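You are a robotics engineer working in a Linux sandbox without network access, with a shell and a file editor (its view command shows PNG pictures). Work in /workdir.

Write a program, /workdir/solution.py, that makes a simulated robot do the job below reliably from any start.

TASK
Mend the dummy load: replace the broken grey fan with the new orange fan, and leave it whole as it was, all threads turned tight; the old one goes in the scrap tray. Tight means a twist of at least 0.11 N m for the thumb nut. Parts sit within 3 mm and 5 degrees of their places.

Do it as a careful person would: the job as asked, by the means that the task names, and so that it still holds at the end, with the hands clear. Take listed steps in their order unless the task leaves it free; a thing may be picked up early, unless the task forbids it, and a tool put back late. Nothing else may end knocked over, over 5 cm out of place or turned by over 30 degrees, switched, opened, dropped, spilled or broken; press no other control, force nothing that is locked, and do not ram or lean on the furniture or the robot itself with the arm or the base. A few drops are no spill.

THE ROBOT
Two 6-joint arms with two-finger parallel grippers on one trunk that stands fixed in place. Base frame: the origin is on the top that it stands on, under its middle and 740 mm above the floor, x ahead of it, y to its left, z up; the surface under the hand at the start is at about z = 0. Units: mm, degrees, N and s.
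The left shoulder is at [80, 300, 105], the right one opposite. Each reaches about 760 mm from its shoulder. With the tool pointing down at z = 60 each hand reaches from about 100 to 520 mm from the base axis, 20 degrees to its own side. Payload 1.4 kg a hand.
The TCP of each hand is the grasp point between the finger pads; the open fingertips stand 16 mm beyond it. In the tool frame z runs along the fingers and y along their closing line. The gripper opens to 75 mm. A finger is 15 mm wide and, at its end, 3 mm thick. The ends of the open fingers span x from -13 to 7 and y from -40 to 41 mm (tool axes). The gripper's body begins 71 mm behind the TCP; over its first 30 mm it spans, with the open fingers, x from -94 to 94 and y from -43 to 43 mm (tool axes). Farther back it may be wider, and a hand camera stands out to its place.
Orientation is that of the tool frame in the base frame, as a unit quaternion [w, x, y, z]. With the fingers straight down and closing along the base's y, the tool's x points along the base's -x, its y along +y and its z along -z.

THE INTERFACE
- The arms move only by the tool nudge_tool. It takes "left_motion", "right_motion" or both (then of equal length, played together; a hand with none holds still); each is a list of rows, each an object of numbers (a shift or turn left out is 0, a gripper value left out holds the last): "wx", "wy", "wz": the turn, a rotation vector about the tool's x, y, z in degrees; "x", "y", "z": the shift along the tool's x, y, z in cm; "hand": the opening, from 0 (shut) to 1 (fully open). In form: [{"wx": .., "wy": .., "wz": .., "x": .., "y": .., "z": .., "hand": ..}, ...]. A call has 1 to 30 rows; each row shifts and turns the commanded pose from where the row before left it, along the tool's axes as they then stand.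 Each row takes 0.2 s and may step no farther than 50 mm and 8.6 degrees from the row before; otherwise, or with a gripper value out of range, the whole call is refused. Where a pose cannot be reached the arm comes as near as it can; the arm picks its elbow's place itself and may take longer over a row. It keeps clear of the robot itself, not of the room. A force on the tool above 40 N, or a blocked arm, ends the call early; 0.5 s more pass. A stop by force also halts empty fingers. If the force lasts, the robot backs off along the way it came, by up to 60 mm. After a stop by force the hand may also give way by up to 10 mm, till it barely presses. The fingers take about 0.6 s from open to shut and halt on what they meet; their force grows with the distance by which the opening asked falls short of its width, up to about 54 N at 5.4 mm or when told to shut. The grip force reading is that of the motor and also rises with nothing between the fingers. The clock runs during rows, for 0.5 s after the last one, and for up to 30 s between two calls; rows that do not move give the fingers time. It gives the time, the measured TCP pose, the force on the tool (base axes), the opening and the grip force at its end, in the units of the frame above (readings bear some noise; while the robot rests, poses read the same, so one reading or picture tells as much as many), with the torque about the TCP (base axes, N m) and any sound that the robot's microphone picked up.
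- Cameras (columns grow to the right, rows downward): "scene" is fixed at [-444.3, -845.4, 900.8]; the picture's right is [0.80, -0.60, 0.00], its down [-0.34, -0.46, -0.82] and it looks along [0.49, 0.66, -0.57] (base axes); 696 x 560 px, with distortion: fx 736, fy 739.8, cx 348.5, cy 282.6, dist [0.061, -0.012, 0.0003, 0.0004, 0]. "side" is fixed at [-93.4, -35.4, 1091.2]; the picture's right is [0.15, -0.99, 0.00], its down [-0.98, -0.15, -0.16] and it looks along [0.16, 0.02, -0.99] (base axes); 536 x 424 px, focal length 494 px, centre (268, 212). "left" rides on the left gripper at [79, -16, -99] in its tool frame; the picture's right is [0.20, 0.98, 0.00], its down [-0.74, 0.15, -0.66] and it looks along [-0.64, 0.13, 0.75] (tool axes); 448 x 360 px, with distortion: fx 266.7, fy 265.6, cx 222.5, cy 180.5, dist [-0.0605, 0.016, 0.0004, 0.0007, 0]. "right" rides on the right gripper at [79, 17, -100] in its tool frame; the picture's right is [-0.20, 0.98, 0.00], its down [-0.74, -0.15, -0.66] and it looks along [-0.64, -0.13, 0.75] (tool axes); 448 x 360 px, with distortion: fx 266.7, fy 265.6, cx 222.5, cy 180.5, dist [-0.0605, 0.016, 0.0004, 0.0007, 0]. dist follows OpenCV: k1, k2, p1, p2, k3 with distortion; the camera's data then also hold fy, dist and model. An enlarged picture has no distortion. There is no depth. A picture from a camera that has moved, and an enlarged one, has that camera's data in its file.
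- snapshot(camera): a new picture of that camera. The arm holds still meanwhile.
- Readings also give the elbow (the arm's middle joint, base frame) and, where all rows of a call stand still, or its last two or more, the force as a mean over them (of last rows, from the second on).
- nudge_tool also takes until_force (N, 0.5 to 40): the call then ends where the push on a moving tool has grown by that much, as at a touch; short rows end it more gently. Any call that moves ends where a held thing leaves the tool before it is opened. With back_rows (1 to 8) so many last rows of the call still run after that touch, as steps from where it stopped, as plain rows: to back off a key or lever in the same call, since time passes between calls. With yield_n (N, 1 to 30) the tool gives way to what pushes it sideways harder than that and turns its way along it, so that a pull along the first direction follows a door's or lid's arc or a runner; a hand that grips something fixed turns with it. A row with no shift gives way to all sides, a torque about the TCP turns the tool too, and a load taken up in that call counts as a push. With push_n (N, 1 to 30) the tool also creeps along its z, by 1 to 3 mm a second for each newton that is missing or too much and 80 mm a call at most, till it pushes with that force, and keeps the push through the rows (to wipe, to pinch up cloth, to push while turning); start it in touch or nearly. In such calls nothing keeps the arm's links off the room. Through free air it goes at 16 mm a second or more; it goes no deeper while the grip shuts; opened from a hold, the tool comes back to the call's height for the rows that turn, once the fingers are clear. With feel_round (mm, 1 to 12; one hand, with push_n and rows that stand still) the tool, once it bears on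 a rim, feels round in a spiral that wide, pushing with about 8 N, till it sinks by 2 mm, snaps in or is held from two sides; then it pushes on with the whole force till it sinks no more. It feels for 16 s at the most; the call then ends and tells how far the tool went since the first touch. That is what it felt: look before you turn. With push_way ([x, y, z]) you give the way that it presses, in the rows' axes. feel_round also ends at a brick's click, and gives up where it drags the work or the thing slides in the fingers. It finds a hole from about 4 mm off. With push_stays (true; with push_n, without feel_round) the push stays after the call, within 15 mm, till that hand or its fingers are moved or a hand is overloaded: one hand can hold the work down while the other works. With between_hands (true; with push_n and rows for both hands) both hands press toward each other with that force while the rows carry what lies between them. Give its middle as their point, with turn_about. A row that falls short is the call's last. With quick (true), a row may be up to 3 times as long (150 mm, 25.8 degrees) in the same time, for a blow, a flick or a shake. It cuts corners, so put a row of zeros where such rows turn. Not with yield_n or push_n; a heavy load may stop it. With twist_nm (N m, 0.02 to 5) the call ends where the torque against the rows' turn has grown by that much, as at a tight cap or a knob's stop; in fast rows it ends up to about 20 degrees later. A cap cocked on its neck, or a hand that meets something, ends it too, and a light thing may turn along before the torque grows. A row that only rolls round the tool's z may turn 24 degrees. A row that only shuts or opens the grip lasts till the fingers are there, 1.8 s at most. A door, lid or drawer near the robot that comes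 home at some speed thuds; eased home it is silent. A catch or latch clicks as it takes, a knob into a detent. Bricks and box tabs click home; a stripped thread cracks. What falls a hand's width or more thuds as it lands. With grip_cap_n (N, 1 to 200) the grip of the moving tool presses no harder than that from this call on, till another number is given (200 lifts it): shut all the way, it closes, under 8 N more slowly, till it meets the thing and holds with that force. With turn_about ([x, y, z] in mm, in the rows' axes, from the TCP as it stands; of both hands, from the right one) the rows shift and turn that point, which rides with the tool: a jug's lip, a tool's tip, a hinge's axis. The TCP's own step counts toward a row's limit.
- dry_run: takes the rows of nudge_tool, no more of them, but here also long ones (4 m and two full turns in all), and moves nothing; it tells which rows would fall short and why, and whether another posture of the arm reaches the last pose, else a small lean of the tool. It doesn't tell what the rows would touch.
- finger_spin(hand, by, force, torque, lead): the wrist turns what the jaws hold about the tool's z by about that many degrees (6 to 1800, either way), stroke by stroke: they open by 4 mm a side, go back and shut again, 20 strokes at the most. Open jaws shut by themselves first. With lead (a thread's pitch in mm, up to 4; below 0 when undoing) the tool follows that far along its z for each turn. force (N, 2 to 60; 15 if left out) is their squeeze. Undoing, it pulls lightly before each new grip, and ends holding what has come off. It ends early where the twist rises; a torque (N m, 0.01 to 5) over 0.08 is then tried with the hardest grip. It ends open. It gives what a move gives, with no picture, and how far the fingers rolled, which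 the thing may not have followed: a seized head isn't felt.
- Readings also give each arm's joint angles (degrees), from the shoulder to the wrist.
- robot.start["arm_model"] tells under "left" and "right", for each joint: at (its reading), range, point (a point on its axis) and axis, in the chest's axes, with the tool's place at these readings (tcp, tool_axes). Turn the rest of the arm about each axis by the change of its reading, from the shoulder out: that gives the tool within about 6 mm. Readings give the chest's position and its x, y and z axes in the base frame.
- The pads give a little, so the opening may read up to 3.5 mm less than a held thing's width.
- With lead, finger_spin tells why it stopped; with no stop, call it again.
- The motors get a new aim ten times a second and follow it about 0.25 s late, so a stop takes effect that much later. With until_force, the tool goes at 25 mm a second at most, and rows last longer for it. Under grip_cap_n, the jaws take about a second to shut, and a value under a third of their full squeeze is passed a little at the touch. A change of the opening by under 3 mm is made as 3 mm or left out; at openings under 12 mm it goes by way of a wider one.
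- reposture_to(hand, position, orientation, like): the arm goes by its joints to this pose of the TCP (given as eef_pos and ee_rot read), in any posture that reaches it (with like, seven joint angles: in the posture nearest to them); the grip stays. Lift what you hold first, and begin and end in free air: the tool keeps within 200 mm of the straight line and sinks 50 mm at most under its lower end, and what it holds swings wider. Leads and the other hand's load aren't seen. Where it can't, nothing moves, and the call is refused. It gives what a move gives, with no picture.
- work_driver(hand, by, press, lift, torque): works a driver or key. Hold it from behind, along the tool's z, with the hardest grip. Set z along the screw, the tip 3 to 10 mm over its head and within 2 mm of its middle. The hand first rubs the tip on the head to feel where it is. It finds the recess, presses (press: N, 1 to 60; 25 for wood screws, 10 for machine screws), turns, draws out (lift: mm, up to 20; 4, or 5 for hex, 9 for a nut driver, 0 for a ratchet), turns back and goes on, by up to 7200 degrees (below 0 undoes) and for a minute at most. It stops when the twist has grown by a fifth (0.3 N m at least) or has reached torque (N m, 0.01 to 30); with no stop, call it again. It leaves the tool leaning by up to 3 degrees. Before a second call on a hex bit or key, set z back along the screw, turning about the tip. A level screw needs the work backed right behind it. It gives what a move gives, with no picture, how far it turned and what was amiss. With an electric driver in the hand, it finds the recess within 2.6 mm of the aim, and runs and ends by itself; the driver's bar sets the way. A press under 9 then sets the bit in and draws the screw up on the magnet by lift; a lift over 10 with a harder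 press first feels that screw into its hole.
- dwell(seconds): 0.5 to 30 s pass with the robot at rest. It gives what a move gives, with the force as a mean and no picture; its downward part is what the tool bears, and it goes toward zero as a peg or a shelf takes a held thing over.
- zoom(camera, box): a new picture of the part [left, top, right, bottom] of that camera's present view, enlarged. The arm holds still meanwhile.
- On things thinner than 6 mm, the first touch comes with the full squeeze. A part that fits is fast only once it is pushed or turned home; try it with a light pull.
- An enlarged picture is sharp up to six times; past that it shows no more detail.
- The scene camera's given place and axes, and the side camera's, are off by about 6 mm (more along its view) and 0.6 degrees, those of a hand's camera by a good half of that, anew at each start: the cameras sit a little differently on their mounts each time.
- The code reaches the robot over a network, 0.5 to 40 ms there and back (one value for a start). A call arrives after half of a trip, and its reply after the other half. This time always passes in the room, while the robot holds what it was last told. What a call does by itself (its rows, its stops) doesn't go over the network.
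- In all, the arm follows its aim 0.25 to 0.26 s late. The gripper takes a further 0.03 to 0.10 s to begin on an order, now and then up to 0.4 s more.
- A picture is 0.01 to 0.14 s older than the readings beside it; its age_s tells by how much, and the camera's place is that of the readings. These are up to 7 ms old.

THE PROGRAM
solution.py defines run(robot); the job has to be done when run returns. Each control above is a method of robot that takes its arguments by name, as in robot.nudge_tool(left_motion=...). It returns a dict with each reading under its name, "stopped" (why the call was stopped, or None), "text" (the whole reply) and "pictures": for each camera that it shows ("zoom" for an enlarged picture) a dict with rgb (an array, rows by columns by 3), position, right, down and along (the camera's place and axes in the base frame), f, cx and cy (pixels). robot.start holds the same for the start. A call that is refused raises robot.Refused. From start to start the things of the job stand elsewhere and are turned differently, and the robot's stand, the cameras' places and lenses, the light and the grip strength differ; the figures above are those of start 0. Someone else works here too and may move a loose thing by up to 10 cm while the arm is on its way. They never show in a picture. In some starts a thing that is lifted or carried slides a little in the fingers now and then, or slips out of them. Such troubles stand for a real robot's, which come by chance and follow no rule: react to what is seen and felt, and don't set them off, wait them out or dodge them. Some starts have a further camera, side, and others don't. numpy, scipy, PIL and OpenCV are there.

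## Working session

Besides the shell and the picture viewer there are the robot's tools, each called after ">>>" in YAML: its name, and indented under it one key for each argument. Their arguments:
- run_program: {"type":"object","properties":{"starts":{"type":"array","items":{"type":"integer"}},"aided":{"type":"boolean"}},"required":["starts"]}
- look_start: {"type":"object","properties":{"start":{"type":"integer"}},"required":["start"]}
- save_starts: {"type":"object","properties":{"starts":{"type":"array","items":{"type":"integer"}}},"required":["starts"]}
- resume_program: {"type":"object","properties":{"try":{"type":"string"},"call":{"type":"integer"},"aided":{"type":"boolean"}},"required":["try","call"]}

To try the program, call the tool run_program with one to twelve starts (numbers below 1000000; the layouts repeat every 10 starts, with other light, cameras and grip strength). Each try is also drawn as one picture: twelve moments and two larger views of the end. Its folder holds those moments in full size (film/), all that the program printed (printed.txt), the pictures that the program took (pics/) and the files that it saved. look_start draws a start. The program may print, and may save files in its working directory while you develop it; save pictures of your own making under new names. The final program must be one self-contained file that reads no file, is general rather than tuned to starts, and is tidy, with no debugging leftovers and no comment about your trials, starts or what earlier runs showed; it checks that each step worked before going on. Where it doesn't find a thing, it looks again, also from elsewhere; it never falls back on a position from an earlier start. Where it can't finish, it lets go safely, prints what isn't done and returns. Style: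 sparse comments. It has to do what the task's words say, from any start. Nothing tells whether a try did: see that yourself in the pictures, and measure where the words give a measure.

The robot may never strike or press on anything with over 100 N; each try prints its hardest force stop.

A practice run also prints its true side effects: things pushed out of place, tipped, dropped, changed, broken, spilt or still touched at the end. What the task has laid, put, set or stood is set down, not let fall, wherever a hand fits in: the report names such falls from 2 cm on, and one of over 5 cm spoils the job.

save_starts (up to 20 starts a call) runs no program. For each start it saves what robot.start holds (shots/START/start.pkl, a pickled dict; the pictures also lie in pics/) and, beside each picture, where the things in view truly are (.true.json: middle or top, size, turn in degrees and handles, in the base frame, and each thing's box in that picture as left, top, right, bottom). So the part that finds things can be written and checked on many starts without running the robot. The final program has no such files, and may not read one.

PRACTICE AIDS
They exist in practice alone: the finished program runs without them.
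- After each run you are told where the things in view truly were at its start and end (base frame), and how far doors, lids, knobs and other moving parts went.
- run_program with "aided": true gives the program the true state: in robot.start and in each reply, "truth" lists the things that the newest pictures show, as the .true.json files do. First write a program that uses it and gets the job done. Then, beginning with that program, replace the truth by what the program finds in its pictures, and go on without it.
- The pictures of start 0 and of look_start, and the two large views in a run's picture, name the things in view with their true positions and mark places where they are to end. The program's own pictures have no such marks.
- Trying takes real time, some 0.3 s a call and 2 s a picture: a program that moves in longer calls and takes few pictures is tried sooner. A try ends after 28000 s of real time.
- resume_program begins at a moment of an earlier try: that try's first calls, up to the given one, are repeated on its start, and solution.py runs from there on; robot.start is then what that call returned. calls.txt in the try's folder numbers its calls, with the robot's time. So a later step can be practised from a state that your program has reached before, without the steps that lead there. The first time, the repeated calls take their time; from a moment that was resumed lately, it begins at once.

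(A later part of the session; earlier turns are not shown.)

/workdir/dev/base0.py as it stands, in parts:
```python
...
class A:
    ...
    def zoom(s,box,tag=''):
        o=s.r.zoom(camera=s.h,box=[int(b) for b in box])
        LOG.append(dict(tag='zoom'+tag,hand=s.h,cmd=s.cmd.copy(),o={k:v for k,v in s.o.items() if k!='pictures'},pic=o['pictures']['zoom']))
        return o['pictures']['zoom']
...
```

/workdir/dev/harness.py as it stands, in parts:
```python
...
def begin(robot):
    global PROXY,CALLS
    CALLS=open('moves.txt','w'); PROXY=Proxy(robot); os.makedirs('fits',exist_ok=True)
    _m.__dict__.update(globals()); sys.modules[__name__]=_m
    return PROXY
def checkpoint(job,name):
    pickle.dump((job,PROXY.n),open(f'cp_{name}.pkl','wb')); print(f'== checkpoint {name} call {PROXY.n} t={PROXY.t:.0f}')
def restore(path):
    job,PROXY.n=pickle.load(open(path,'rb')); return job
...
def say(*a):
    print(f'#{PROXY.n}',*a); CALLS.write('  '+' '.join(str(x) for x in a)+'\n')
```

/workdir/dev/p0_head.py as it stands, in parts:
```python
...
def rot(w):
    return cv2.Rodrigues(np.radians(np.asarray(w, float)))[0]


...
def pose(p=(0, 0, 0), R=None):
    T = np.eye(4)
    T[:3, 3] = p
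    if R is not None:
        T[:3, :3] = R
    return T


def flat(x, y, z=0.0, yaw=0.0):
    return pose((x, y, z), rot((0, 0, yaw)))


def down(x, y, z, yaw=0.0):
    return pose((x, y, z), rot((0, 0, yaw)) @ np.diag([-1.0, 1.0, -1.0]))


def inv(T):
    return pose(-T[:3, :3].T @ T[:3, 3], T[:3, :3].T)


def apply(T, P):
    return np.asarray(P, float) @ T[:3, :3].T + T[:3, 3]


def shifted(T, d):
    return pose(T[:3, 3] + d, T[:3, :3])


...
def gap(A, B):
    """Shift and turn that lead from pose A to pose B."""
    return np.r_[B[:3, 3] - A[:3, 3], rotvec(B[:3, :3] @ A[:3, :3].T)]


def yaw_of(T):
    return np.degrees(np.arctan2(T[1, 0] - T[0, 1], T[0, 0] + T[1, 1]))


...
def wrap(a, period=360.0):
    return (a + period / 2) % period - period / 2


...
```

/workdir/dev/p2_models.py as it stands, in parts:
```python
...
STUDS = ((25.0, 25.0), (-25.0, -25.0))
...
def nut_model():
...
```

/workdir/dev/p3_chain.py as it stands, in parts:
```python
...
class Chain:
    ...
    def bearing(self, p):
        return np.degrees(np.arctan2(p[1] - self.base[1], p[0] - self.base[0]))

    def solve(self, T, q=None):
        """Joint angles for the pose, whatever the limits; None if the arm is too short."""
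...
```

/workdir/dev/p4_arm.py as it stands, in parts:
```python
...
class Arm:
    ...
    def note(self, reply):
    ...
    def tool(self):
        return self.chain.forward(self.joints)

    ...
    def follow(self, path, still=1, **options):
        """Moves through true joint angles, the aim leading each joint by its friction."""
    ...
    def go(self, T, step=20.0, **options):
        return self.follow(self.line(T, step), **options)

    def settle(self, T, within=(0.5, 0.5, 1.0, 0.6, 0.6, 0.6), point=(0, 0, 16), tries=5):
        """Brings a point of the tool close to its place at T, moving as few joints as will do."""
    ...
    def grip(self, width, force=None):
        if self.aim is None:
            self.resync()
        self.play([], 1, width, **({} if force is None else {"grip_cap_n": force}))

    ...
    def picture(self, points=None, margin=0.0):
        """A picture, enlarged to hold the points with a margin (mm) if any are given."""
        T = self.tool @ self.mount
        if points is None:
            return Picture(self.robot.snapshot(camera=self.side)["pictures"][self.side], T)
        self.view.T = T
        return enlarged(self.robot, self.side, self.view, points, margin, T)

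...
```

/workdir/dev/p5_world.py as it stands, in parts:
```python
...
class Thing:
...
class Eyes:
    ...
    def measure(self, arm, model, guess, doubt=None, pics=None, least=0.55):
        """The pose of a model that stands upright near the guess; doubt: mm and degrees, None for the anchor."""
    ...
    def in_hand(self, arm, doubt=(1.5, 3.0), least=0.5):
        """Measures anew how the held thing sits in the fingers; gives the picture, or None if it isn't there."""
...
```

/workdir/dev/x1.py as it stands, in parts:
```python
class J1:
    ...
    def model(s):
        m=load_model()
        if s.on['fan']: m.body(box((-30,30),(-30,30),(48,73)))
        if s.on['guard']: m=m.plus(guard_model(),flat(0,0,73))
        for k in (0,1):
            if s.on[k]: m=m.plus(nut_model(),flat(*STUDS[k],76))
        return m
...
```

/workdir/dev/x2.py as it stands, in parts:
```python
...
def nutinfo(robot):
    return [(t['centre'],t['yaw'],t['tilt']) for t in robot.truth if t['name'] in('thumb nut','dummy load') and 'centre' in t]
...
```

>>> resume_program:
  try: "009_start1"
  call: 66
  aided: true

```text
start 1: the program ran to its end; ended at 318 s after 85 calls; force stops 0; side effects: none; picture: runs/010_start1/film.png
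truly, at the start (base frame, mm): dummy load middle [171.0, 69.0, 41.0], turned -62.0 degrees; new orange fan middle [101.0, -149.0, 13.0], turned -140.0 degrees; white fan guard middle [171.0, 69.0, 81.0], turned -62.0 degrees; thumb nut middle [137.0, 79.0, 88.0], turned -62.0 degrees; thumb nut middle [205.0, 58.0, 88.0], turned -62.0 degrees; broken grey fan middle [168.0, 67.0, 61.0], turned -62.0 degrees; scrap tray top [236.0, 324.0, 4.0], turned -78.0 degrees; scrap tray middle [236.0, 324.0, 14.0], turned -78.0 degrees; fan leaflet middle [449.0, 195.0, 133.0], turned -94.0 degrees
truly, at the end (base frame, mm): dummy load middle [171.0, 69.0, 41.0], turned -62.0 degrees; new orange fan middle [101.0, -149.0, 13.0], turned -140.0 degrees; white fan guard middle [171.0, 68.0, 81.0], turned -63.0 degrees; thumb nut middle [137.0, 79.0, 88.0], turned -62.0 degrees; thumb nut middle [260.0, 173.0, 12.0], turned -136.0 degrees; broken grey fan middle [168.0, 67.0, 61.0], turned -62.0 degrees; scrap tray top [236.0, 324.0, 4.0], turned -78.0 degrees; fan leaflet middle [449.0, 195.0, 133.0], turned -94.0 degrees; scrap tray middle [236.0, 324.0, 14.0], turned -78.0 degrees
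01, 0.02] 0.0 [([171.0, 69.0, 41.0], -62.0, 0), ([137.0, 79.0, 88.0], -62.0, 0), ([203.0, 72.0, 88.0], 75.0, 5)]
#93 1 None -119.60828866826947 103.2431437493803 [0.05, -0.01, 0.06] 0.0 [([171.0, 69.0, 41.0], -62.0, 0), ([137.0, 79.0, 88.0], -62.0, 0), ([260.0, 173.0, 12.0], -136.0, 180)]
#98 2 None -119.57928731144679 102.91197145508082 [-0.02, -0.03, 0.02] 0.0 [([171.0, 69.0, 41.0], -62.0, 0), ([137.0, 79.0, 88.0], -62.0, 0), ([260.0, 173.0, 12.0], -136.0, 180)]
#103 3 None -119.80467130741741 102.02234227131004 [0.01, -0.02, 0.08] 0.0 [([171.0, 69.0, 41.0], -62.0, 0), ([137.0, 79.0, 88.0], -62.0, 0), ([260.0, 173.0, 12.0], -136.0, 180)]
#108 4 None -119.45294573344825 101.71751240409802 [0.04, -0.01, 0.05] 0.0 [([171.0, 69.0, 41.0], -62.0, 0), ([137.0, 79.0, 88.0], -62.0, 0), ([260.0, 173.0, 12.0], -136.0, 180)]
#113 5 None -119.50737061479103 100.81873286943159 [0.03, -0.04, 0.02] 0.0 [([171.0, 69.0, 41.0], -62.0, 0), ([137.0, 79.0, 88.0], -62.0, 0), ([260.0, 173.0, 12.0], -136.0, 180)]
#118 6 None -119.65170675858434 101.29278596770321 [0.01, -0.06, 0.0] 0.0 [([171.0, 69.0, 41.0], -62.0, 0), ([137.0, 79.0, 88.0], -62.0, 0), ([260.0, 173.0, 12.0], -136.0, 180)]
#123 7 None -119.53622944127954 99.94781777372788 [0.06, -0.01, 0.02] 0.2 [([171.0, 69.0, 41.0], -62.0, 0), ([137.0, 79.0, 88.0], -62.0, 0), ([260.0, 173.0, 12.0], -136.0, 180)]
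#128 8 None -119.42775148453828 100.02246484807938 [0.05, 0.0, 0.02] 0.0 [([171.0, 69.0, 41.0], -62.0, 0), ([137.0, 79.0, 88.0], -62.0, 0), ([260.0, 173.0, 12.0], -136.0, 180)]
#133 9 None -119.63915237083688 100.10171955432224 [0.02, 0.01, 0.04] 0.5 [([171.0, 69.0, 41.0], -62.0, 0), ([137.0, 79.0, 88.0], -62.0, 0), ([260.0, 173.0, 12.0], -136.0, 180)]
#138 10 None -119.33329920692015 100.1377891813593 [0.0, -0.02, 0.01] 0.0 [([171.0, 69.0, 41.0], -62.0, 0), ([137.0, 79.0, 88.0], -62.0, 0), ([260.0, 173.0, 12.0], -136.0, 180)]
#143 11 None -119.57335421234654 100.01424892398015 [-0.02, 0.04, -0.01] 0.8 [([171.0, 69.0, 41.0], -62.0, 0), ([137.0, 79.0, 88.0], -62.0, 0), ([260.0, 173.0, 12.0], -136.0, 180)]
== checkpoint e call 147 t=311
   #151 finger_spin {'by': 200, 'lead': 0.7, 'force': 15, 'torque': 0.15} w=0.0 {'stopped': 'the jaws are shut, and hold nothing'}
['time_s: 317.7', 'fingers rolled: 0.0', 'strokes: 0', 'stopped: the jaws are shut, and hold nothing']
#151 [([171.0, 69.0, 41.0], -62.0, 0), ([137.0, 79.0, 88.0], -62.0, 0), ([260.0, 173.0, 12.0], -136.0, 180)] 253.41320753097534
== checkpoint f call 151 t=318
```

```bash
cd /workdir; cat runs/010_start1/printed.txt | cut -c1-260
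```

```text
#69 gripped 19.8 [207.37  54.38 112.17]
#70 3 [-1.04 -0.4   2.58  0.09  0.1   0.03] [-1.4, 2.3, -2.6] 19.8 [([171.0, 69.0, 41.0], -62.0, 0), ([137.0, 79.0, 88.0], -62.0, 0), ([205.0, 58.0, 94.0], 56.0, 0)]
#71 6 [-1.01  2.04  6.55  0.22  0.05  0.19] [0.5, 0.5, -2.0] 19.8 [([171.0, 69.0, 41.0], -62.0, 0), ([137.0, 79.0, 88.0], -62.0, 0), ([204.0, 60.0, 98.0], 56.0, 1)]
#72 10 [-3.02  0.25  9.89  0.35  0.29 -0.31] [-1.8, 2.2, -1.7] 19.8 [([171.0, 69.0, 41.0], -62.0, 0), ([137.0, 79.0, 88.0], -62.0, 0), ([203.0, 60.0, 101.0], 56.0, 1)]
   #73 nudge_tool {} w=7.2 {'stopped': 'stopped in row 3 (left hand): the held thing left the tool; the commanded pose is now the measured one', 'stopped in row 3 (left hand)': 'the held thing left the tool; the commanded pose is now the measured one'}
#73 16 [-1.23  0.72 17.47  0.25  0.23 -0.16] [-2.0, 0.9, -0.8] 7.2 [([171.0, 69.0, 41.0], -62.0, 0), ([137.0, 79.0, 88.0], -62.0, 0), ([198.0, 65.0, 91.0], 63.0, 28)]
   weak fit fits/0074_002_in_hand share=0.03 n=41
#74 inhand [0. 0. 0. 0. 0. 0.]
== checkpoint d call 74 t=144
#77 86 True [ 0.18 -0.07 -0.33  0.01 -0.   -0.07]
#84 84 True [-0.23 -0.26 -0.76  0.33  0.   -0.05]
#85 [-0.15 -0.03 -0.53  0.34 -0.01  0.03]
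#86 down [26.32 24.89 75.36] [0.0, 0.2, 1.5] [([171.0, 69.0, 41.0], -62.0, 0), ([137.0, 79.0, 88.0], -62.0, 0), ([198.0, 65.0, 91.0], 64.0, 27)]
#88 0 None -119.41304529154732 103.23848848627202 [0.03, -0.01, 0.02] 0.0 [([171.0, 69.0, 41.0], -62.0, 0), ([137.0, 79.0, 88.0], -62.0, 0), ([203.0, 72.0, 88.0], 75.0, 5)]
#93 1 None -119.60828866826947 103.2431437493803 [0.05, -0.01, 0.06] 0.0 [([171.0, 69.0, 41.0], -62.0, 0), ([137.0, 79.0, 88.0], -62.0, 0), ([260.0, 173.0, 12.0], -136.0, 180)]
#98 2 None -119.57928731144679 102.91197145508082 [-0.02, -0.03, 0.02] 0.0 [([171.0, 69.0, 41.0], -62.0, 0), ([137.0, 79.0, 88.0], -62.0, 0), ([260.0, 173.0, 12.0], -136.0, 180)]
#103 3 None -119.80467130741741 102.02234227131004 [0.01, -0.02, 0.08] 0.0 [([171.0, 69.0, 41.0], -62.0, 0), ([137.0, 79.0, 88.0], -62.0, 0), ([260.0, 173.0, 12.0], -136.0, 180)]
#108 4 None -119.45294573344825 101.71751240409802 [0.04, -0.01, 0.05] 0.0 [([171.0, 69.0, 41.0], -62.0, 0), ([137.0, 79.0, 88.0], -62.0, 0), ([260.0, 173.0, 12.0], -136.0, 180)]
#113 5 None -119.50737061479103 100.81873286943159 [0.03, -0.04, 0.02] 0.0 [([171.0, 69.0, 41.0], -62.0, 0), ([137.0, 79.0, 88.0], -62.0, 0), ([260.0, 173.0, 12.0], -136.0, 180)]
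#118 6 None -119.65170675858434 101.29278596770321 [0.01, -0.06, 0.0] 0.0 [([171.0, 69.0, 41.0], -62.0, 0), ([137.0, 79.0, 88.0], -62.0, 0), ([260.0, 173.0, 12.0], -136.0, 180)]
#123 7 None -119.53622944127954 99.94781777372788 [0.06, -0.01, 0.02] 0.2 [([171.0, 69.0, 41.0], -62.0, 0), ([137.0, 79.0, 88.0], -62.0, 0), ([260.0, 173.0, 12.0], -136.0, 180)]
#128 8 None -119.42775148453828 100.02246484807938 [0.05, 0.0, 0.02] 0.0 [([171.0, 69.0, 41.0], -62.0, 0), ([137.0, 79.0, 88.0], -62.0, 0), ([260.0, 173.0, 12.0], -136.0, 180)]
#133 9 None -119.63915237083688 100.10171955432224 [0.02, 0.01, 0.04] 0.5 [([171.0, 69.0, 41.0], -62.0, 0), ([137.0, 79.0, 88.0], -62.0, 0), ([260.0, 173.0, 12.0], -136.0, 180)]
#138 10 None -119.33329920692015 100.1377891813593 [0.0, -0.02, 0.01] 0.0 [([171.0, 69.0, 41.0], -62.0, 0), ([137.0, 79.0, 88.0], -62.0, 0), ([260.0, 173.0, 12.0], -136.0, 180)]
#143 11 None -119.57335421234654 100.01424892398015 [-0.02, 0.04, -0.01] 0.8 [([171.0, 69.0, 41.0], -62.0, 0), ([137.0, 79.0, 88.0], -62.0, 0), ([260.0, 173.0, 12.0], -136.0, 180)]
== checkpoint e call 147 t=311
   #151 finger_spin {'by': 200, 'lead': 0.7, 'force': 15, 'torque': 0.15} w=0.0 {'stopped': 'the jaws are shut, and hold nothing'}
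['time_s: 317.7', 'fingers rolled: 0.0', 'strokes: 0', 'stopped: the jaws are shut, and hold nothing']
#151 [([171.0, 69.0, 41.0], -62.0, 0), ([137.0, 79.0, 88.0], -62.0, 0), ([260.0, 173.0, 12.0], -136.0, 180)] 253.41320753097534
== checkpoint f call 151 t=318
```

```bash
cd /workdir; ls runs/010_start1/pics runs/010_start1/fits | tr '\n' ' '; sed -n 1,16p runs/010_start1/moves.txt | cut -c1-300; python3 -c "
import cv2,numpy as np,glob
fs=sorted(glob.glob('runs/010_start1/fits/*.jpg'))
ims=[cv2.resize(cv2.imread(f),(672,537)) for f in fs[:4]]
cv2.imwrite('v/a.jpg',np.vstack([np.hstack(ims[:2]),np.hstack(ims[2:4])]))"
```

```text
runs/010_start1/fits: 0067_001_measure.jpg 0067_001_measure.pkl 0074_002_in_hand.jpg 0074_002_in_hand.pkl 0075_003_measure.jpg 0075_003_measure.pkl 0078_004_measure.jpg 0078_004_measure.pkl 0085_005_measure.jpg 0085_005_measure.pkl  runs/010_start1/pics: 089_left.json 089_left.png 090_zoom.json 090_zoom.png 098_zoom.json 098_zoom.png 099_zoom.json 099_zoom.png 102_zoom.json 102_zoom.png 110_zoom.json 110_zoom.png 112_left.json 112_left.png 186_left.json 186_left.png     fit fits/0067_001_measure share=0.88 n=382 d=[-0.49 -0.59  0.09 -0.1  -0.16 -0.16] sd=[0.04 0.06 0.11 0.07 0.04 0.06] cpu=0.0
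#68 t=138.3 nudge_tool left rows=4 {} p=[203.5, 56.8, 112.4] q=[50.0, -0.5, 0.0, 108.2, 72.0, 89.0, 100.7] F=[-2.3, 2.3, -1.4] M=[0.04, 0.03, 0.02] w=33.5 g=0.0 {}
#69 t=140.0 nudge_tool left rows=1 {'grip_cap_n': 12} p=[204.3, 55.9, 112.3] q=[49.8, -0.1, 0.0, 107.8, 72.1, 88.7, 100.0] F=[-2.0, 2.5, 0.0] M=[-0.01, -0.02, 0.0] w=19.8 g=12.7 {}
  gripped 19.8 [207.37  54.38 112.17]
#70 t=140.9 nudge_tool left rows=2 {} p=[202.9, 56.5, 114.3] q=[50.1, -0.1, 0.0, 107.3, 73.0, 89.0, 100.5] F=[-1.4, 2.3, -2.6] M=[-0.06, -0.03, -0.02] w=19.8 g=12.1 {}
  3 [-1.04 -0.4   2.58  0.09  0.1   0.03] [-1.4, 2.3, -2.6] 19.8 [([171.0, 69.0, 41.0], -62.0, 0), ([137.0, 79.0, 88.0], -62.0, 0), ([205.0, 58.0, 94.0], 56.0, 0)]
#71 t=141.8 nudge_tool left rows=2 {} p=[203.1, 59.0, 118.3] q=[49.9, -0.5, 0.0, 106.8, 74.0, 89.1, 100.4] F=[0.5, 0.5, -2.0] M=[-0.01, 0.02, 0.01] w=19.8 g=12.3 {}
  6 [-1.01  2.04  6.55  0.22  0.05  0.19] [0.5, 0.5, -2.0] 19.8 [([171.0, 69.0, 41.0], -62.0, 0), ([137.0, 79.0, 88.0], -62.0, 0), ([204.0, 60.0, 98.0], 56.0, 1)]
#72 t=142.7 nudge_tool left rows=2 {} p=[201.1, 57.4, 121.5] q=[50.4, -0.2, 0.0, 105.7, 75.0, 89.0, 100.4] F=[-1.8, 2.2, -1.7] M=[0.04, -0.01, 0.02] w=19.8 g=12.0 {}
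  10 [-3.02  0.25  9.89  0.35  0.29 -0.31] [-1.8, 2.2, -1.7] 19.8 [([171.0, 69.0, 41.0], -62.0, 0), ([137.0, 79.0, 88.0], -62.0, 0), ([203.0, 60.0, 101.0], 56.0, 1)]
#73 t=144.4 nudge_tool left rows=3 {} p=[202.9, 57.6, 129.2] q=[50.0, -0.2, 0.0, 104.0, 76.6, 89.0, 100.2] F=[-2.0, 0.9, -0.8] M=[-0.04, -0.04, 0.0] w=7.2 g=0.0 {'stopped': 'stopped in row 3 (left hand): the held thing left the tool; the commanded pose is now the measured one', 'stopped in row 3 (le
  16 [-1.23  0.72 17.47  0.25  0.23 -0.16] [-2.0, 0.9, -0.8] 7.2 [([171.0, 69.0, 41.0], -62.0, 0), ([137.0, 79.0, 88.0], -62.0, 0), ([198.0, 65.0, 91.0], 63.0, 28)]
    fit fits/0074_002_in_hand share=0.03 n=41 d=[ 0.12 -0.1  -0.03 -0.06 -0.03  0.  ] sd=[0.55 1.37 1.47 2.97 2.97 3.  ] cpu=0.1
  inhand [0. 0. 0. 0. 0. 0.]
    fit fits/0075_003_measure share=0.89 n=417 d=[ 0.95  0.52 -0.05 -0.02 -0.02  0.09] sd=[0.03 0.06 0.11 0.06 0.04 0.05] cpu=0.0
#76 t=145.3 reposture_to left rows=0 {} p=[202.8, 57.5, 129.1] q=[50.1, -0.2, 0.0, 104.0, 76.6, 89.1, 100.2] F=[-0.3, -0.3, -0.5] M=[-0.02, -0.02, -0.02] w=0.0 g=0.0 {}
```

View /workdir/v/a.jpg

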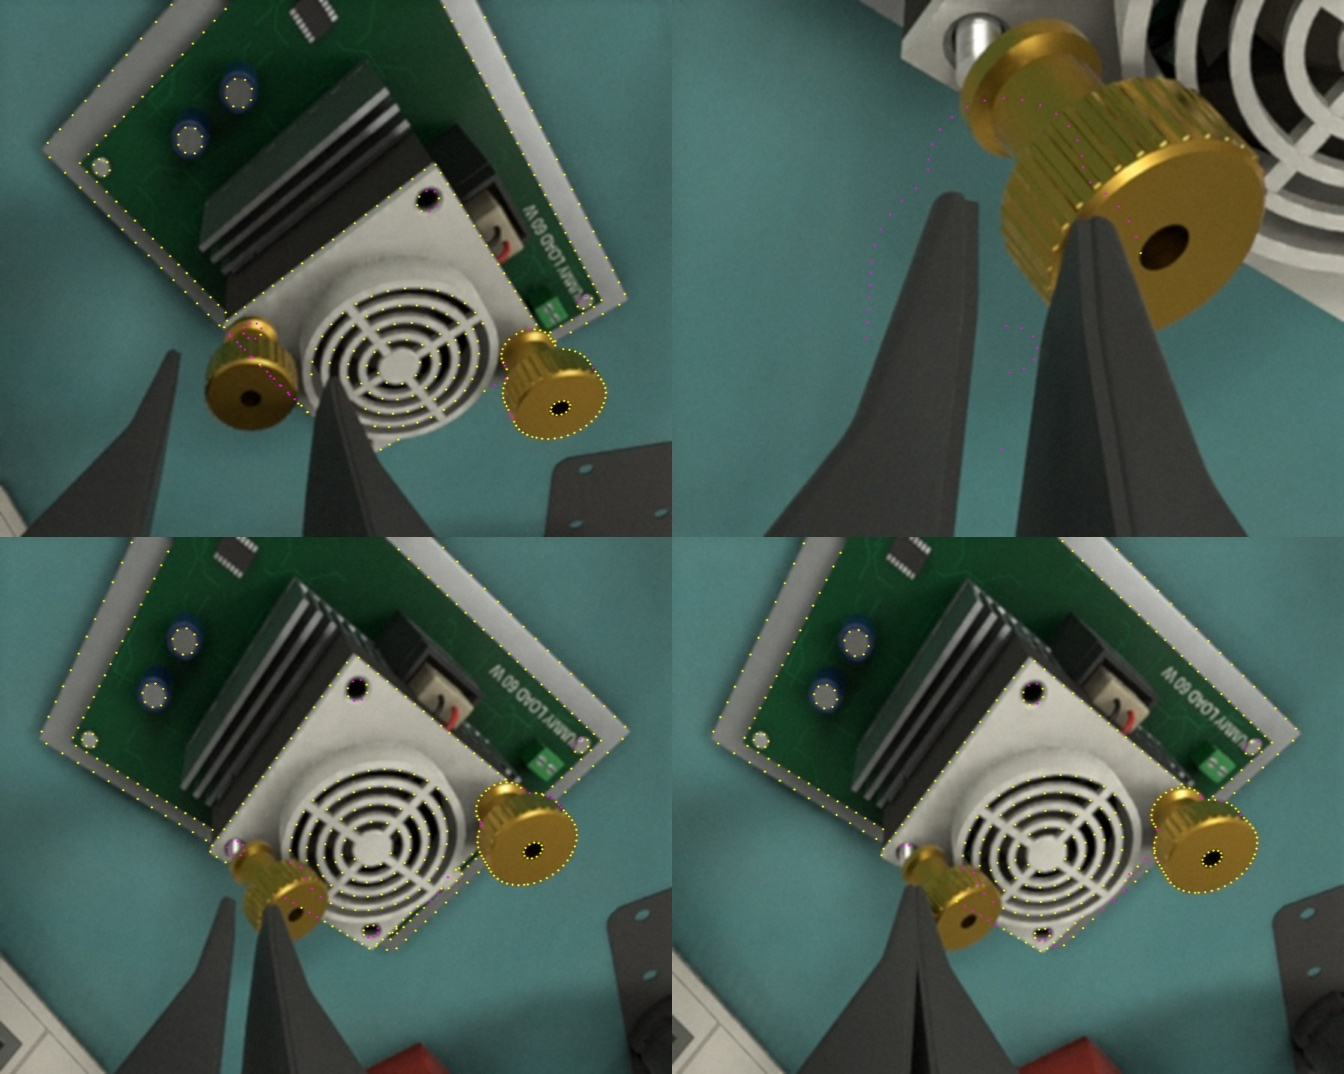

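```bash
cd /workdir; cat > dev/x4.py <<'E'
exec(open('/workdir/dev/x2.py').read().split('def run(')[0])
def run(robot):
    W=time.time()
    robot=begin(robot); j=restore('/workdir/runs/009_start1/cp_c.pkl'); a=j.arms[0]
    c=apply(j.L,(*STUDS[0],107)); b=a.chain.bearing(c)
    def yaw_now(): 
        T=a.tool; return b+wrap(np.degrees(np.arctan2(-T[1,0],-T[0,0]))-b)
    def roll(to,z,step,**k):
        y0=yaw_now(); n=int(abs(to-y0)/step)+1; q=a.joints; z0=a.tool[2,3]; path=[]
        for i in range(1,n+1):
            q=a.chain.solve(down(c[0],c[1],z0+(z-z0)*i/n,y0+(to-y0)*i/n),q); path.append(q)
        return a.follow(path,1,**k)
    def look():
        x,y,yaw=j.eyes.anchor; j.on[0]=False
        j.L=j.eyes.measure(a,j.model(),flat(x,y,0,yaw)); return j.L
    yaw=b+wrap(j.eyes.anchor[2]+45-b)
    roll(yaw,112,16,quick=True)
    look(); c=apply(j.L,(*STUDS[0],107))
    T=down(c[0],c[1],99,yaw); a.go(T,6); a.settle(T)
    a.grip(0,30); say('gripped',a.width,a.tool[:3,3])
    nut=Thing('nut',nut_model()); nut.in_hand=inv(T)@flat(c[0],c[1],80.2); a.held=nut; H0=nut.in_hand.copy()
    j.eyes.in_hand(a); say('inhand',gap(H0,nut.in_hand))
    for dz in (10,20,35):
        st=a.go(shifted(T,(0,0,dz)),8); j.eyes.in_hand(a,(3,3)); say(dz,st,gap(H0,nut.in_hand),a.width,nutinfo(robot)[2:])
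        if st: return
    checkpoint(j,'d')
E
dev/build dev/x4.py
```

```text
(no output)
```

>>> resume_program:
  try: "009_start1"
  call: 66
  aided: true

```text
start 1: the program ran to its end; ended at 148 s after 14 calls; force stops 0; side effects: guard nut is still touched; picture: runs/011_start1/film.png
truly, at the start (base frame, mm): dummy load middle [171.0, 69.0, 41.0], turned -62.0 degrees; new orange fan middle [101.0, -149.0, 13.0], turned -140.0 degrees; white fan guard middle [171.0, 69.0, 81.0], turned -62.0 degrees; thumb nut middle [137.0, 79.0, 88.0], turned -62.0 degrees; thumb nut middle [205.0, 58.0, 88.0], turned -62.0 degrees; broken grey fan middle [168.0, 67.0, 61.0], turned -62.0 degrees; scrap tray top [236.0, 324.0, 4.0], turned -78.0 degrees; scrap tray middle [236.0, 324.0, 14.0], turned -78.0 degrees; fan leaflet middle [449.0, 195.0, 133.0], turned -94.0 degrees
truly, at the end (base frame, mm): dummy load middle [171.0, 69.0, 41.0], turned -62.0 degrees; new orange fan middle [101.0, -149.0, 13.0], turned -140.0 degrees; white fan guard middle [171.0, 69.0, 81.0], turned -62.0 degrees; thumb nut middle [137.0, 79.0, 88.0], turned -62.0 degrees; thumb nut middle [205.0, 58.0, 127.0], turned 56.0 degrees; broken grey fan middle [168.0, 67.0, 61.0], turned -62.0 degrees; scrap tray top [236.0, 324.0, 4.0], turned -78.0 degrees; fan leaflet middle [449.0, 195.0, 133.0], turned -94.0 degrees; scrap tray middle [236.0, 324.0, 14.0], turned -78.0 degrees
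#73 gripped 19.2 [205.95  56.43  98.57]
#74 inhand [-0.37 -0.1  -1.31 -0.38  0.66 -0.14]
#76 10 None [-0.4  -0.14 -1.44 -0.42  0.22 -0.38] 19.2 [([204.0, 59.0, 101.0], 56.0, 1)]
#78 20 None [-0.31 -0.15 -1.52 -0.44  0.27 -0.45] 19.2 [([204.0, 58.0, 111.0], 56.0, 1)]
#80 35 None [-0.11 -0.19 -1.86 -0.43  0.21 -0.45] 19.2 [([205.0, 58.0, 127.0], 56.0, 0)]
== checkpoint d call 80 t=148
```

```bash
cd /workdir; cat > dev/x5.py <<'E'
exec(open('/workdir/dev/x2.py').read().split('def run(')[0])
def run(robot):
    W=time.time()
    robot=begin(robot); j=restore('/workdir/runs/011_start1/cp_d.pkl'); a=j.arms[0]; nut=a.held
    c=apply(j.L,(*STUDS[0],107)); b=a.chain.bearing(c)
    lo,hi=b-120,b+120
    def yaw_now(): 
        T=a.tool; return b+wrap(np.degrees(np.arctan2(-T[1,0],-T[0,0]))-b)
    def roll(to,z,step,**k):
        y0=yaw_now(); n=int(abs(to-y0)/step)+1; q=a.joints; z0=a.tool[2,3]; path=[]
        for i in range(1,n+1):
            q=a.chain.solve(down(c[0],c[1],z0+(z-z0)*i/n,y0+(to-y0)*i/n),q); path.append(q)
        return a.follow(path,1,**k)
    def look():
        x,y,yaw=j.eyes.anchor; j.on[0]=False
        j.L=j.eyes.measure(a,j.model(),flat(x,y,0,yaw)); return j.L
    N=a.tool@nut.in_hand
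    goal=lambda z: pose(apply(j.L,(*STUDS[0],z)),rot((0,0,yaw_of(N))))@inv(nut.in_hand)
    for z in (88,84.5):
        a.go(goal(z),8); ok=a.settle(goal(z),point=nut.in_hand[:3,3]); look(); say(z,ok,gap(a.tool,goal(z)))
    c=apply(j.L,(*STUDS[0],107))
    for z in (81,78,75):
        a.go(goal(z),2); say('down',z,apply(inv(j.L)@a.tool@nut.in_hand,(0,0,0)),a.reply['left_wrist_force'],nutinfo(robot)[2:])
    a.picture(apply(j.L,[(25,25,70),(25,25,105)]),15); a.go(goal(80.5),3)
    a.held=None; a.grip(34); say('open',nutinfo(robot)[2:]); a.picture(apply(j.L,[(25,25,70),(25,25,105)]),15)
    checkpoint(j,'e0')
    z=108.5; a.go(shifted(a.tool,(0,0,z-a.tool[2,3])))
    for i in range(10):
        roll(hi,z+1,23,quick=True); a.grip(0,8)
        if a.width<17: return
        st=roll(lo,z-1.5,16,quick=True,twist_nm=0.06); say(i,st,yaw_now()-b,a.tool[2,3],a.reply['left_moment'],a.width,nutinfo(robot)[::2])
        if st: break
        a.grip(34); z-=0.2
    checkpoint(j,'e')
    a.grip(34); a.picture()
    roll(b,107.5,16,quick=True)
    o=a.note(robot.finger_spin(hand='left',by=200,lead=0.7,force=15,torque=0.15)); a.aim=None
    print([l for l in o['text'].split('\n') if not l.startswith(('left','right','chest'))]); say(nutinfo(robot),time.time()-W)
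    checkpoint(j,'f')
E
dev/build dev/x5.py
```

```text
(no output)
```

>>> resume_program:
  try: "011_start1"
  call: 80
  aided: true

```text
start 1: the program ran to its end; ended at 340 s after 72 calls; force stops 0; side effects: none; picture: runs/012_start1/film.png
truly, at the start (base frame, mm): dummy load middle [171.0, 69.0, 41.0], turned -62.0 degrees; new orange fan middle [101.0, -149.0, 13.0], turned -140.0 degrees; white fan guard middle [171.0, 69.0, 81.0], turned -62.0 degrees; thumb nut middle [137.0, 79.0, 88.0], turned -62.0 degrees; thumb nut middle [205.0, 58.0, 88.0], turned -62.0 degrees; broken grey fan middle [168.0, 67.0, 61.0], turned -62.0 degrees; scrap tray top [236.0, 324.0, 4.0], turned -78.0 degrees; scrap tray middle [236.0, 324.0, 14.0], turned -78.0 degrees; fan leaflet middle [449.0, 195.0, 133.0], turned -94.0 degrees
truly, at the end (base frame, mm): dummy load middle [171.0, 69.0, 41.0], turned -62.0 degrees; new orange fan middle [101.0, -149.0, 13.0], turned -140.0 degrees; white fan guard middle [171.0, 69.0, 80.0], turned -62.0 degrees; thumb nut middle [138.0, 79.0, 88.0], turned -62.0 degrees; thumb nut middle [205.0, 58.0, 88.0], turned 30.0 degrees; broken grey fan middle [168.0, 67.0, 61.0], turned -62.0 degrees; scrap tray top [236.0, 324.0, 4.0], turned -78.0 degrees; fan leaflet middle [449.0, 195.0, 133.0], turned -94.0 degrees; scrap tray middle [236.0, 324.0, 14.0], turned -78.0 degrees
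 92.0], 55.0, 0)]
#94 down 75 [25.43 23.18 82.25] [2.4, -1.8, 10.9] [([205.0, 58.0, 92.0], 56.0, 0)]
#97 open [([205.0, 58.0, 92.0], 56.0, 0)]
== checkpoint e0 call 98 t=164
#102 0 None -118.87209737628703 110.88130902575432 [-0.02, -0.02, 0.02] 20.0 [([171.0, 69.0, 41.0], -62.0, 0), ([205.0, 58.0, 92.0], 178.0, 0)]
#107 1 None -118.51680874909206 109.77285945488586 [-0.04, 0.0, 0.05] 20.0 [([171.0, 69.0, 41.0], -62.0, 0), ([205.0, 58.0, 91.0], -60.0, 0)]
#112 2 None -119.57518175306075 109.39265836350985 [-0.02, -0.03, 0.03] 20.0 [([171.0, 69.0, 41.0], -62.0, 0), ([205.0, 58.0, 91.0], 63.0, 0)]
#117 3 None -118.55404350375966 109.71612229069576 [-0.07, 0.0, 0.04] 20.0 [([171.0, 69.0, 41.0], -62.0, 0), ([205.0, 58.0, 90.0], -172.0, 0)]
#122 4 None -118.4917128198907 109.46833883796381 [-0.06, 0.01, 0.01] 19.8 [([171.0, 69.0, 41.0], -62.0, 0), ([205.0, 58.0, 90.0], -45.0, 0)]
#127 5 None -118.17334102358362 107.84980080118494 [-0.07, -0.01, 0.06] 19.8 [([171.0, 69.0, 41.0], -62.0, 0), ([205.0, 58.0, 89.0], 79.0, 0)]
#132 6 None -119.75097900052984 109.18474183059323 [-0.06, 0.03, 0.06] 19.8 [([171.0, 69.0, 41.0], -62.0, 0), ([205.0, 58.0, 89.0], -162.0, 0)]
#137 7 None -118.51276653534043 108.39856366849172 [-0.05, 0.08, 0.08] 19.8 [([171.0, 69.0, 41.0], -62.0, 0), ([205.0, 58.0, 88.0], -40.0, 0)]
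#142 8 None -118.93222940410908 108.15872729008296 [-0.02, -0.05, 0.06] 19.8 [([171.0, 69.0, 41.0], -62.0, 0), ([205.0, 58.0, 88.0], 81.0, 0)]
   #147 nudge_tool {'quick': True, 'twist_nm': 0.06} w=19.8 {'stopped': 'stopped in row 4 (left hand): the torque grew by the amount asked; the commanded pose is now the measured one', 'stopped in row 4 (left hand)': 'the torque grew by the amount asked; the commanded pose is now the measured one'}
#147 9 stopped in row 4 (left hand): the torque grew by the amount asked; the commanded pose is now the measured one 86.53903241464599 107.37165714389225 [-0.07, -0.03, -0.02] 19.8 [([171.0, 69.0, 41.0], -62.0, 0), ([205.0, 58.0, 88.0], 48.0, 0)]
== checkpoint e call 147 t=284
   #152 finger_spin {'by': 200, 'lead': 0.7, 'force': 15, 'torque': 0.15} w=75.0 {'stopped': 'the twist at the wrist rose to the torque asked for', 'fingers rolled': 111.0, 'strokes': 5}
['time_s: 340.1', 'fingers rolled: 111.0', 'strokes: 5', 'stopped: the twist at the wrist rose to the torque asked for']
#152 [([171.0, 69.0, 41.0], -62.0, 0), ([138.0, 79.0, 88.0], -62.0, 0), ([205.0, 58.0, 88.0], 30.0, 0)] 382.9802441596985
== checkpoint f call 152 t=340
```

```bash
cd /workdir; cat runs/012_start1/printed.txt | cut -c1-260 | head -20
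```

```text
#85 88 True [ 1.76  0.16  0.92  0.15  0.26 -0.11]
#91 84.5 True [-0.99  0.41  0.36  0.1   0.13  0.39]
#92 down 81 [25.36 24.18 82.53] [2.7, -1.6, 7.7] [([205.0, 58.0, 92.0], 55.0, 0)]
#93 down 78 [25.33 24.68 82.34] [2.0, -1.9, 8.1] [([205.0, 58.0, 92.0], 55.0, 0)]
#94 down 75 [25.43 23.18 82.25] [2.4, -1.8, 10.9] [([205.0, 58.0, 92.0], 56.0, 0)]
#97 open [([205.0, 58.0, 92.0], 56.0, 0)]
== checkpoint e0 call 98 t=164
#102 0 None -118.87209737628703 110.88130902575432 [-0.02, -0.02, 0.02] 20.0 [([171.0, 69.0, 41.0], -62.0, 0), ([205.0, 58.0, 92.0], 178.0, 0)]
#107 1 None -118.51680874909206 109.77285945488586 [-0.04, 0.0, 0.05] 20.0 [([171.0, 69.0, 41.0], -62.0, 0), ([205.0, 58.0, 91.0], -60.0, 0)]
#112 2 None -119.57518175306075 109.39265836350985 [-0.02, -0.03, 0.03] 20.0 [([171.0, 69.0, 41.0], -62.0, 0), ([205.0, 58.0, 91.0], 63.0, 0)]
#117 3 None -118.55404350375966 109.71612229069576 [-0.07, 0.0, 0.04] 20.0 [([171.0, 69.0, 41.0], -62.0, 0), ([205.0, 58.0, 90.0], -172.0, 0)]
#122 4 None -118.4917128198907 109.46833883796381 [-0.06, 0.01, 0.01] 19.8 [([171.0, 69.0, 41.0], -62.0, 0), ([205.0, 58.0, 90.0], -45.0, 0)]
#127 5 None -118.17334102358362 107.84980080118494 [-0.07, -0.01, 0.06] 19.8 [([171.0, 69.0, 41.0], -62.0, 0), ([205.0, 58.0, 89.0], 79.0, 0)]
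#132 6 None -119.75097900052984 109.18474183059323 [-0.06, 0.03, 0.06] 19.8 [([171.0, 69.0, 41.0], -62.0, 0), ([205.0, 58.0, 89.0], -162.0, 0)]
#137 7 None -118.51276653534043 108.39856366849172 [-0.05, 0.08, 0.08] 19.8 [([171.0, 69.0, 41.0], -62.0, 0), ([205.0, 58.0, 88.0], -40.0, 0)]
#142 8 None -118.93222940410908 108.15872729008296 [-0.02, -0.05, 0.06] 19.8 [([171.0, 69.0, 41.0], -62.0, 0), ([205.0, 58.0, 88.0], 81.0, 0)]
   #147 nudge_tool {'quick': True, 'twist_nm': 0.06} w=19.8 {'stopped': 'stopped in row 4 (left hand): the torque grew by the amount asked; the commanded pose is now the measured one', 'stopped in row 4 (left hand)': 'the torque grew by the amount asked; the c
#147 9 stopped in row 4 (left hand): the torque grew by the amount asked; the commanded pose is now the measured one 86.53903241464599 107.37165714389225 [-0.07, -0.03, -0.02] 19.8 [([171.0, 69.0, 41.0], -62.0, 0), ([205.0, 58.0, 88.0], 48.0, 0)]
== checkpoint e call 147 t=284
   #152 finger_spin {'by': 200, 'lead': 0.7, 'force': 15, 'torque': 0.15} w=75.0 {'stopped': 'the twist at the wrist rose to the torque asked for', 'fingers rolled': 111.0, 'strokes': 5}
```

```bash
cd /workdir; ls runs/012_start1/pics | tr '\n' ' '; grep -n "fit " runs/012_start1/moves.txt | cut -c1-200;  grep -n "fit " runs/011_start1/moves.txt | cut -c1-200; sed -n 1,20p runs/012_start1/moves.txt | cut -c1-200; python3 -c "
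import cv2,numpy as np,glob
fs=sorted(glob.glob('runs/012_start1/pics/*zoom.png'))[-2:]+sorted(glob.glob('runs/011_start1/fits/*hand.jpg'))[::3]
ims=[cv2.resize(cv2.imread(f),(672,537),interpolation=cv2.INTER_CUBIC) for f in fs[:4]]
cv2.imwrite('v/a.jpg',np.vstack([np.hstack(ims[:2]),np.hstack(ims[2:4])]))"
```

```text
106_zoom.json 106_zoom.png 112_zoom.json 112_zoom.png 118_zoom.json 118_zoom.png 123_zoom.json 123_zoom.png 126_zoom.json 126_zoom.png 187_left.json 187_left.png 5:    fit fits/0085_001_measure share=0.87 n=385 d=[ 1.04  0.34 -0.16 -0.06 -0.15  0.2 ] sd=[0.05 0.03 0.12 0.04 0.05 0.05] cpu=0.0
12:    fit fits/0091_002_measure share=0.87 n=374 d=[ 0.06  0.75 -0.15  0.08  0.13  0.1 ] sd=[0.05 0.03 0.12 0.05 0.05 0.05] cpu=0.0
2:    fit fits/0068_001_measure share=0.86 n=397 d=[-1.27  0.14 -0.08  0.1   0.13 -0.26] sd=[0.05 0.03 0.12 0.04 0.05 0.05] cpu=0.0
9:    fit fits/0074_002_in_hand share=0.84 n=47 d=[ 0.48 -0.38  1.31  0.56  0.52  0.14] sd=[0.55 0.13 0.61 0.6  0.84 2.93] cpu=0.0
12:    fit fits/0076_003_in_hand share=0.82 n=48 d=[-0.12 -0.02  0.13 -0.09 -0.43  0.23] sd=[0.64 0.13 0.71 0.56 0.9  2.93] cpu=0.1
15:    fit fits/0078_004_in_hand share=0.84 n=48 d=[-0.07  0.01  0.08  0.03  0.04  0.07] sd=[0.64 0.13 0.72 0.56 0.9  2.93] cpu=0.1
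18:    fit fits/0080_005_in_hand share=0.71 n=48 d=[-0.21  0.02  0.34 -0.03 -0.05 -0.  ] sd=[0.79 0.13 0.94 0.56 0.95 2.94] cpu=0.1
#81 t=149.6 nudge_tool left rows=5 {} p=[203.3, 59.9, 105.0] q=[53.3, 9.2, 0.0, 99.3, 71.3, 88.9, 35.1] F=[1.2, -2.0, 1.0] M=[0.03, 0.02, 0.03] w=19.2 g=26.1 {}
#82 t=150.6 nudge_tool left rows=2 {} p=[203.3, 58.9, 104.7] q=[53.3, 9.2, 0.0, 99.3, 71.1, 88.7, 34.9] F=[0.8, -1.1, 0.4] M=[0.06, 0.02, 0.06] w=19.2 g=25.9 {}
#83 t=151.5 nudge_tool left rows=2 {} p=[203.3, 58.5, 104.7] q=[53.3, 9.2, 0.0, 99.4, 71.0, 88.6, 35.1] F=[1.0, -1.6, 0.5] M=[0.09, 0.04, -0.05] w=19.2 g=25.8 {}
#84 t=152.4 nudge_tool left rows=2 {} p=[204.1, 58.6, 104.2] q=[53.3, 9.1, 0.0, 99.5, 70.8, 88.9, 35.3] F=[1.6, -2.3, 1.4] M=[0.03, 0.05, 0.0] w=19.2 g=26.3 {}
    fit fits/0085_001_measure share=0.87 n=385 d=[ 1.04  0.34 -0.16 -0.06 -0.15  0.2 ] sd=[0.05 0.03 0.12 0.04 0.05 0.05] cpu=0.0
  88 True [ 1.76  0.16  0.92  0.15  0.26 -0.11]
#86 t=153.5 nudge_tool left rows=2 {} p=[205.7, 58.2, 102.2] q=[53.1, 9.6, 0.0, 99.5, 70.5, 88.8, 34.9] F=[-0.2, -1.1, 0.7] M=[0.03, 0.0, -0.02] w=19.2 g=26.0 {}
#87 t=154.4 nudge_tool left rows=2 {} p=[206.8, 58.1, 101.1] q=[53.0, 9.6, 0.0, 99.6, 70.1, 88.9, 34.5] F=[-0.3, -0.9, 0.9] M=[-0.04, 0.02, -0.01] w=19.2 g=25.8 {}
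#88 t=155.4 nudge_tool left rows=2 {} p=[205.1, 60.1, 101.6] q=[53.0, 9.6, 0.0, 99.6, 70.8, 89.0, 35.1] F=[-0.6, 0.0, -0.3] M=[0.0, -0.01, -0.02] w=19.2 g=26.3 {}
#89 t=156.3 nudge_tool left rows=2 {} p=[206.0, 58.0, 101.2] q=[53.1, 9.6, 0.0, 99.6, 70.3, 88.8, 35.1] F=[-0.4, -0.7, 1.2] M=[0.04, -0.01, 0.04] w=19.2 g=26.5 {}
#90 t=157.2 nudge_tool left rows=2 {} p=[206.2, 58.7, 101.1] q=[53.0, 9.6, 0.0, 99.7, 70.3, 88.8, 34.5] F=[0.3, -1.6, 0.8] M=[0.02, -0.06, 0.03] w=19.2 g=26.1 {}
    fit fits/0091_002_measure share=0.87 n=374 d=[ 0.06  0.75 -0.15  0.08  0.13  0.1 ] sd=[0.05 0.03 0.12 0.05 0.05 0.05] cpu=0.0
  84.5 True [-0.99  0.41  0.36  0.1   0.13  0.39]
#92 t=158.4 nudge_tool left rows=3 {} p=[204.6, 58.5, 99.5] q=[53.0, 9.5, 0.0, 100.2, 69.9, 88.4, 34.7] F=[2.7, -1.6, 7.7] M=[-0.03, -0.02, 0.01] w=19.2 g=26.0 {}
  down 81 [25.36 24.18 82.53] [2.7, -1.6, 7.7] [([205.0, 58.0, 92.0], 55.0, 0)]
#93 t=159.7 nudge_tool left rows=4 {} p=[205.1, 58.8, 99.2] q=[53.0, 9.5, 0.0, 100.2, 69.9, 88.5, 34.8] F=[2.0, -1.9, 8.1] M=[0.03, -0.03, -0.03] w=19.2 g=26.8 {}
  down 78 [25.33 24.68 82.34] [2.0, -1.9, 8.1] [([205.0, 58.0, 92.0], 55.0, 0)]
#94 t=161.2 nudge_tool left rows=5 {} p=[203.9, 58.0, 99.1] q=[53.3, 9.4, 0.0, 100.3, 69.8, 88.5, 34.9] F=[2.4, -1.8, 10.9] M=[0.08, -0.01, -0.04] w=19.2 g=26.0 {}
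  down 75 [25.43 23.18 82.25] [2.4, -1.8, 10.9] [([205.0, 58.0, 92.0], 56.0, 0)]
#96 t=162.2 nudge_tool left rows=2 {} p=[205.0, 59.1, 99.1] q=[53.0, 9.4, 0.0, 100.3, 69.8, 88.6, 34.8] F=[0.0, -1.0, 6.7] M=[0.06, 0.03, -0.05] w=19.2 g=26.5 {}
```

View /workdir/v/a.jpg

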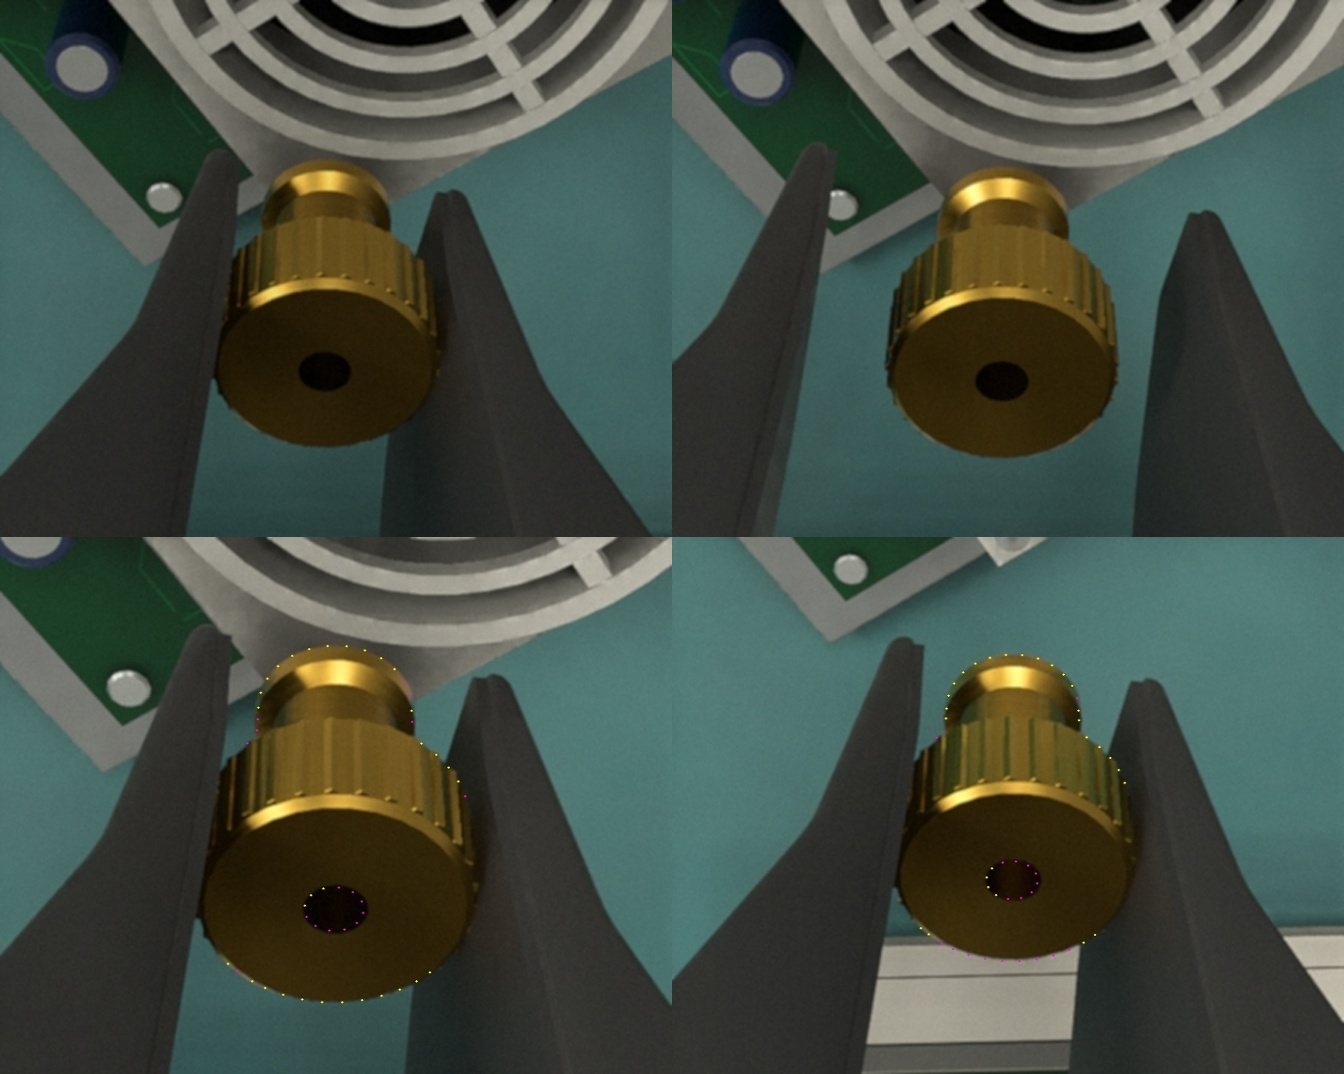

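```bash
cd /workdir; cat > dev/x6.py <<'E'
exec(open('/workdir/dev/x2.py').read().split('def run(')[0])
def run(robot):
    W=time.time()
    robot=begin(robot); j=restore('/workdir/runs/012_start1/cp_e.pkl'); a=j.arms[0]
    c=apply(j.L,(*STUDS[0],107)); b=a.chain.bearing(c)
    def yaw_now(): 
        T=a.tool; return b+wrap(np.degrees(np.arctan2(-T[1,0],-T[0,0]))-b)
    def roll(to,z,step,**k):
        y0=yaw_now(); n=int(abs(to-y0)/step)+1; q=a.joints; z0=a.tool[2,3]; path=[]
        for i in range(1,n+1):
            q=a.chain.solve(down(c[0],c[1],z0+(z-z0)*i/n,y0+(to-y0)*i/n),q); path.append(q)
        return a.follow(path,1,**k)
    for F in (6,10,14,20,30,200):
        a.grip(34); a.grip(0,F)
        for i in range(3 if F<100 else 5):
            roll(yaw_now()-9,107,3)
            M=[a.reply['left_moment'][2]]+[a.note(robot.dwell(seconds=0.5))['left_moment'][2] for _ in range(2)]
            n=nutinfo(robot)
            say(F,a.reply['left_grip_force'],f'yaw {yaw_now()-b:.1f} M {np.mean(M):.2f} lag {(a.aim-a.q)[5]:.1f}',a.reply['left_mean force'],n[0][0][:2],n[0][1],n[2][1])
E
dev/build dev/x6.py
```

```text
(no output)
```

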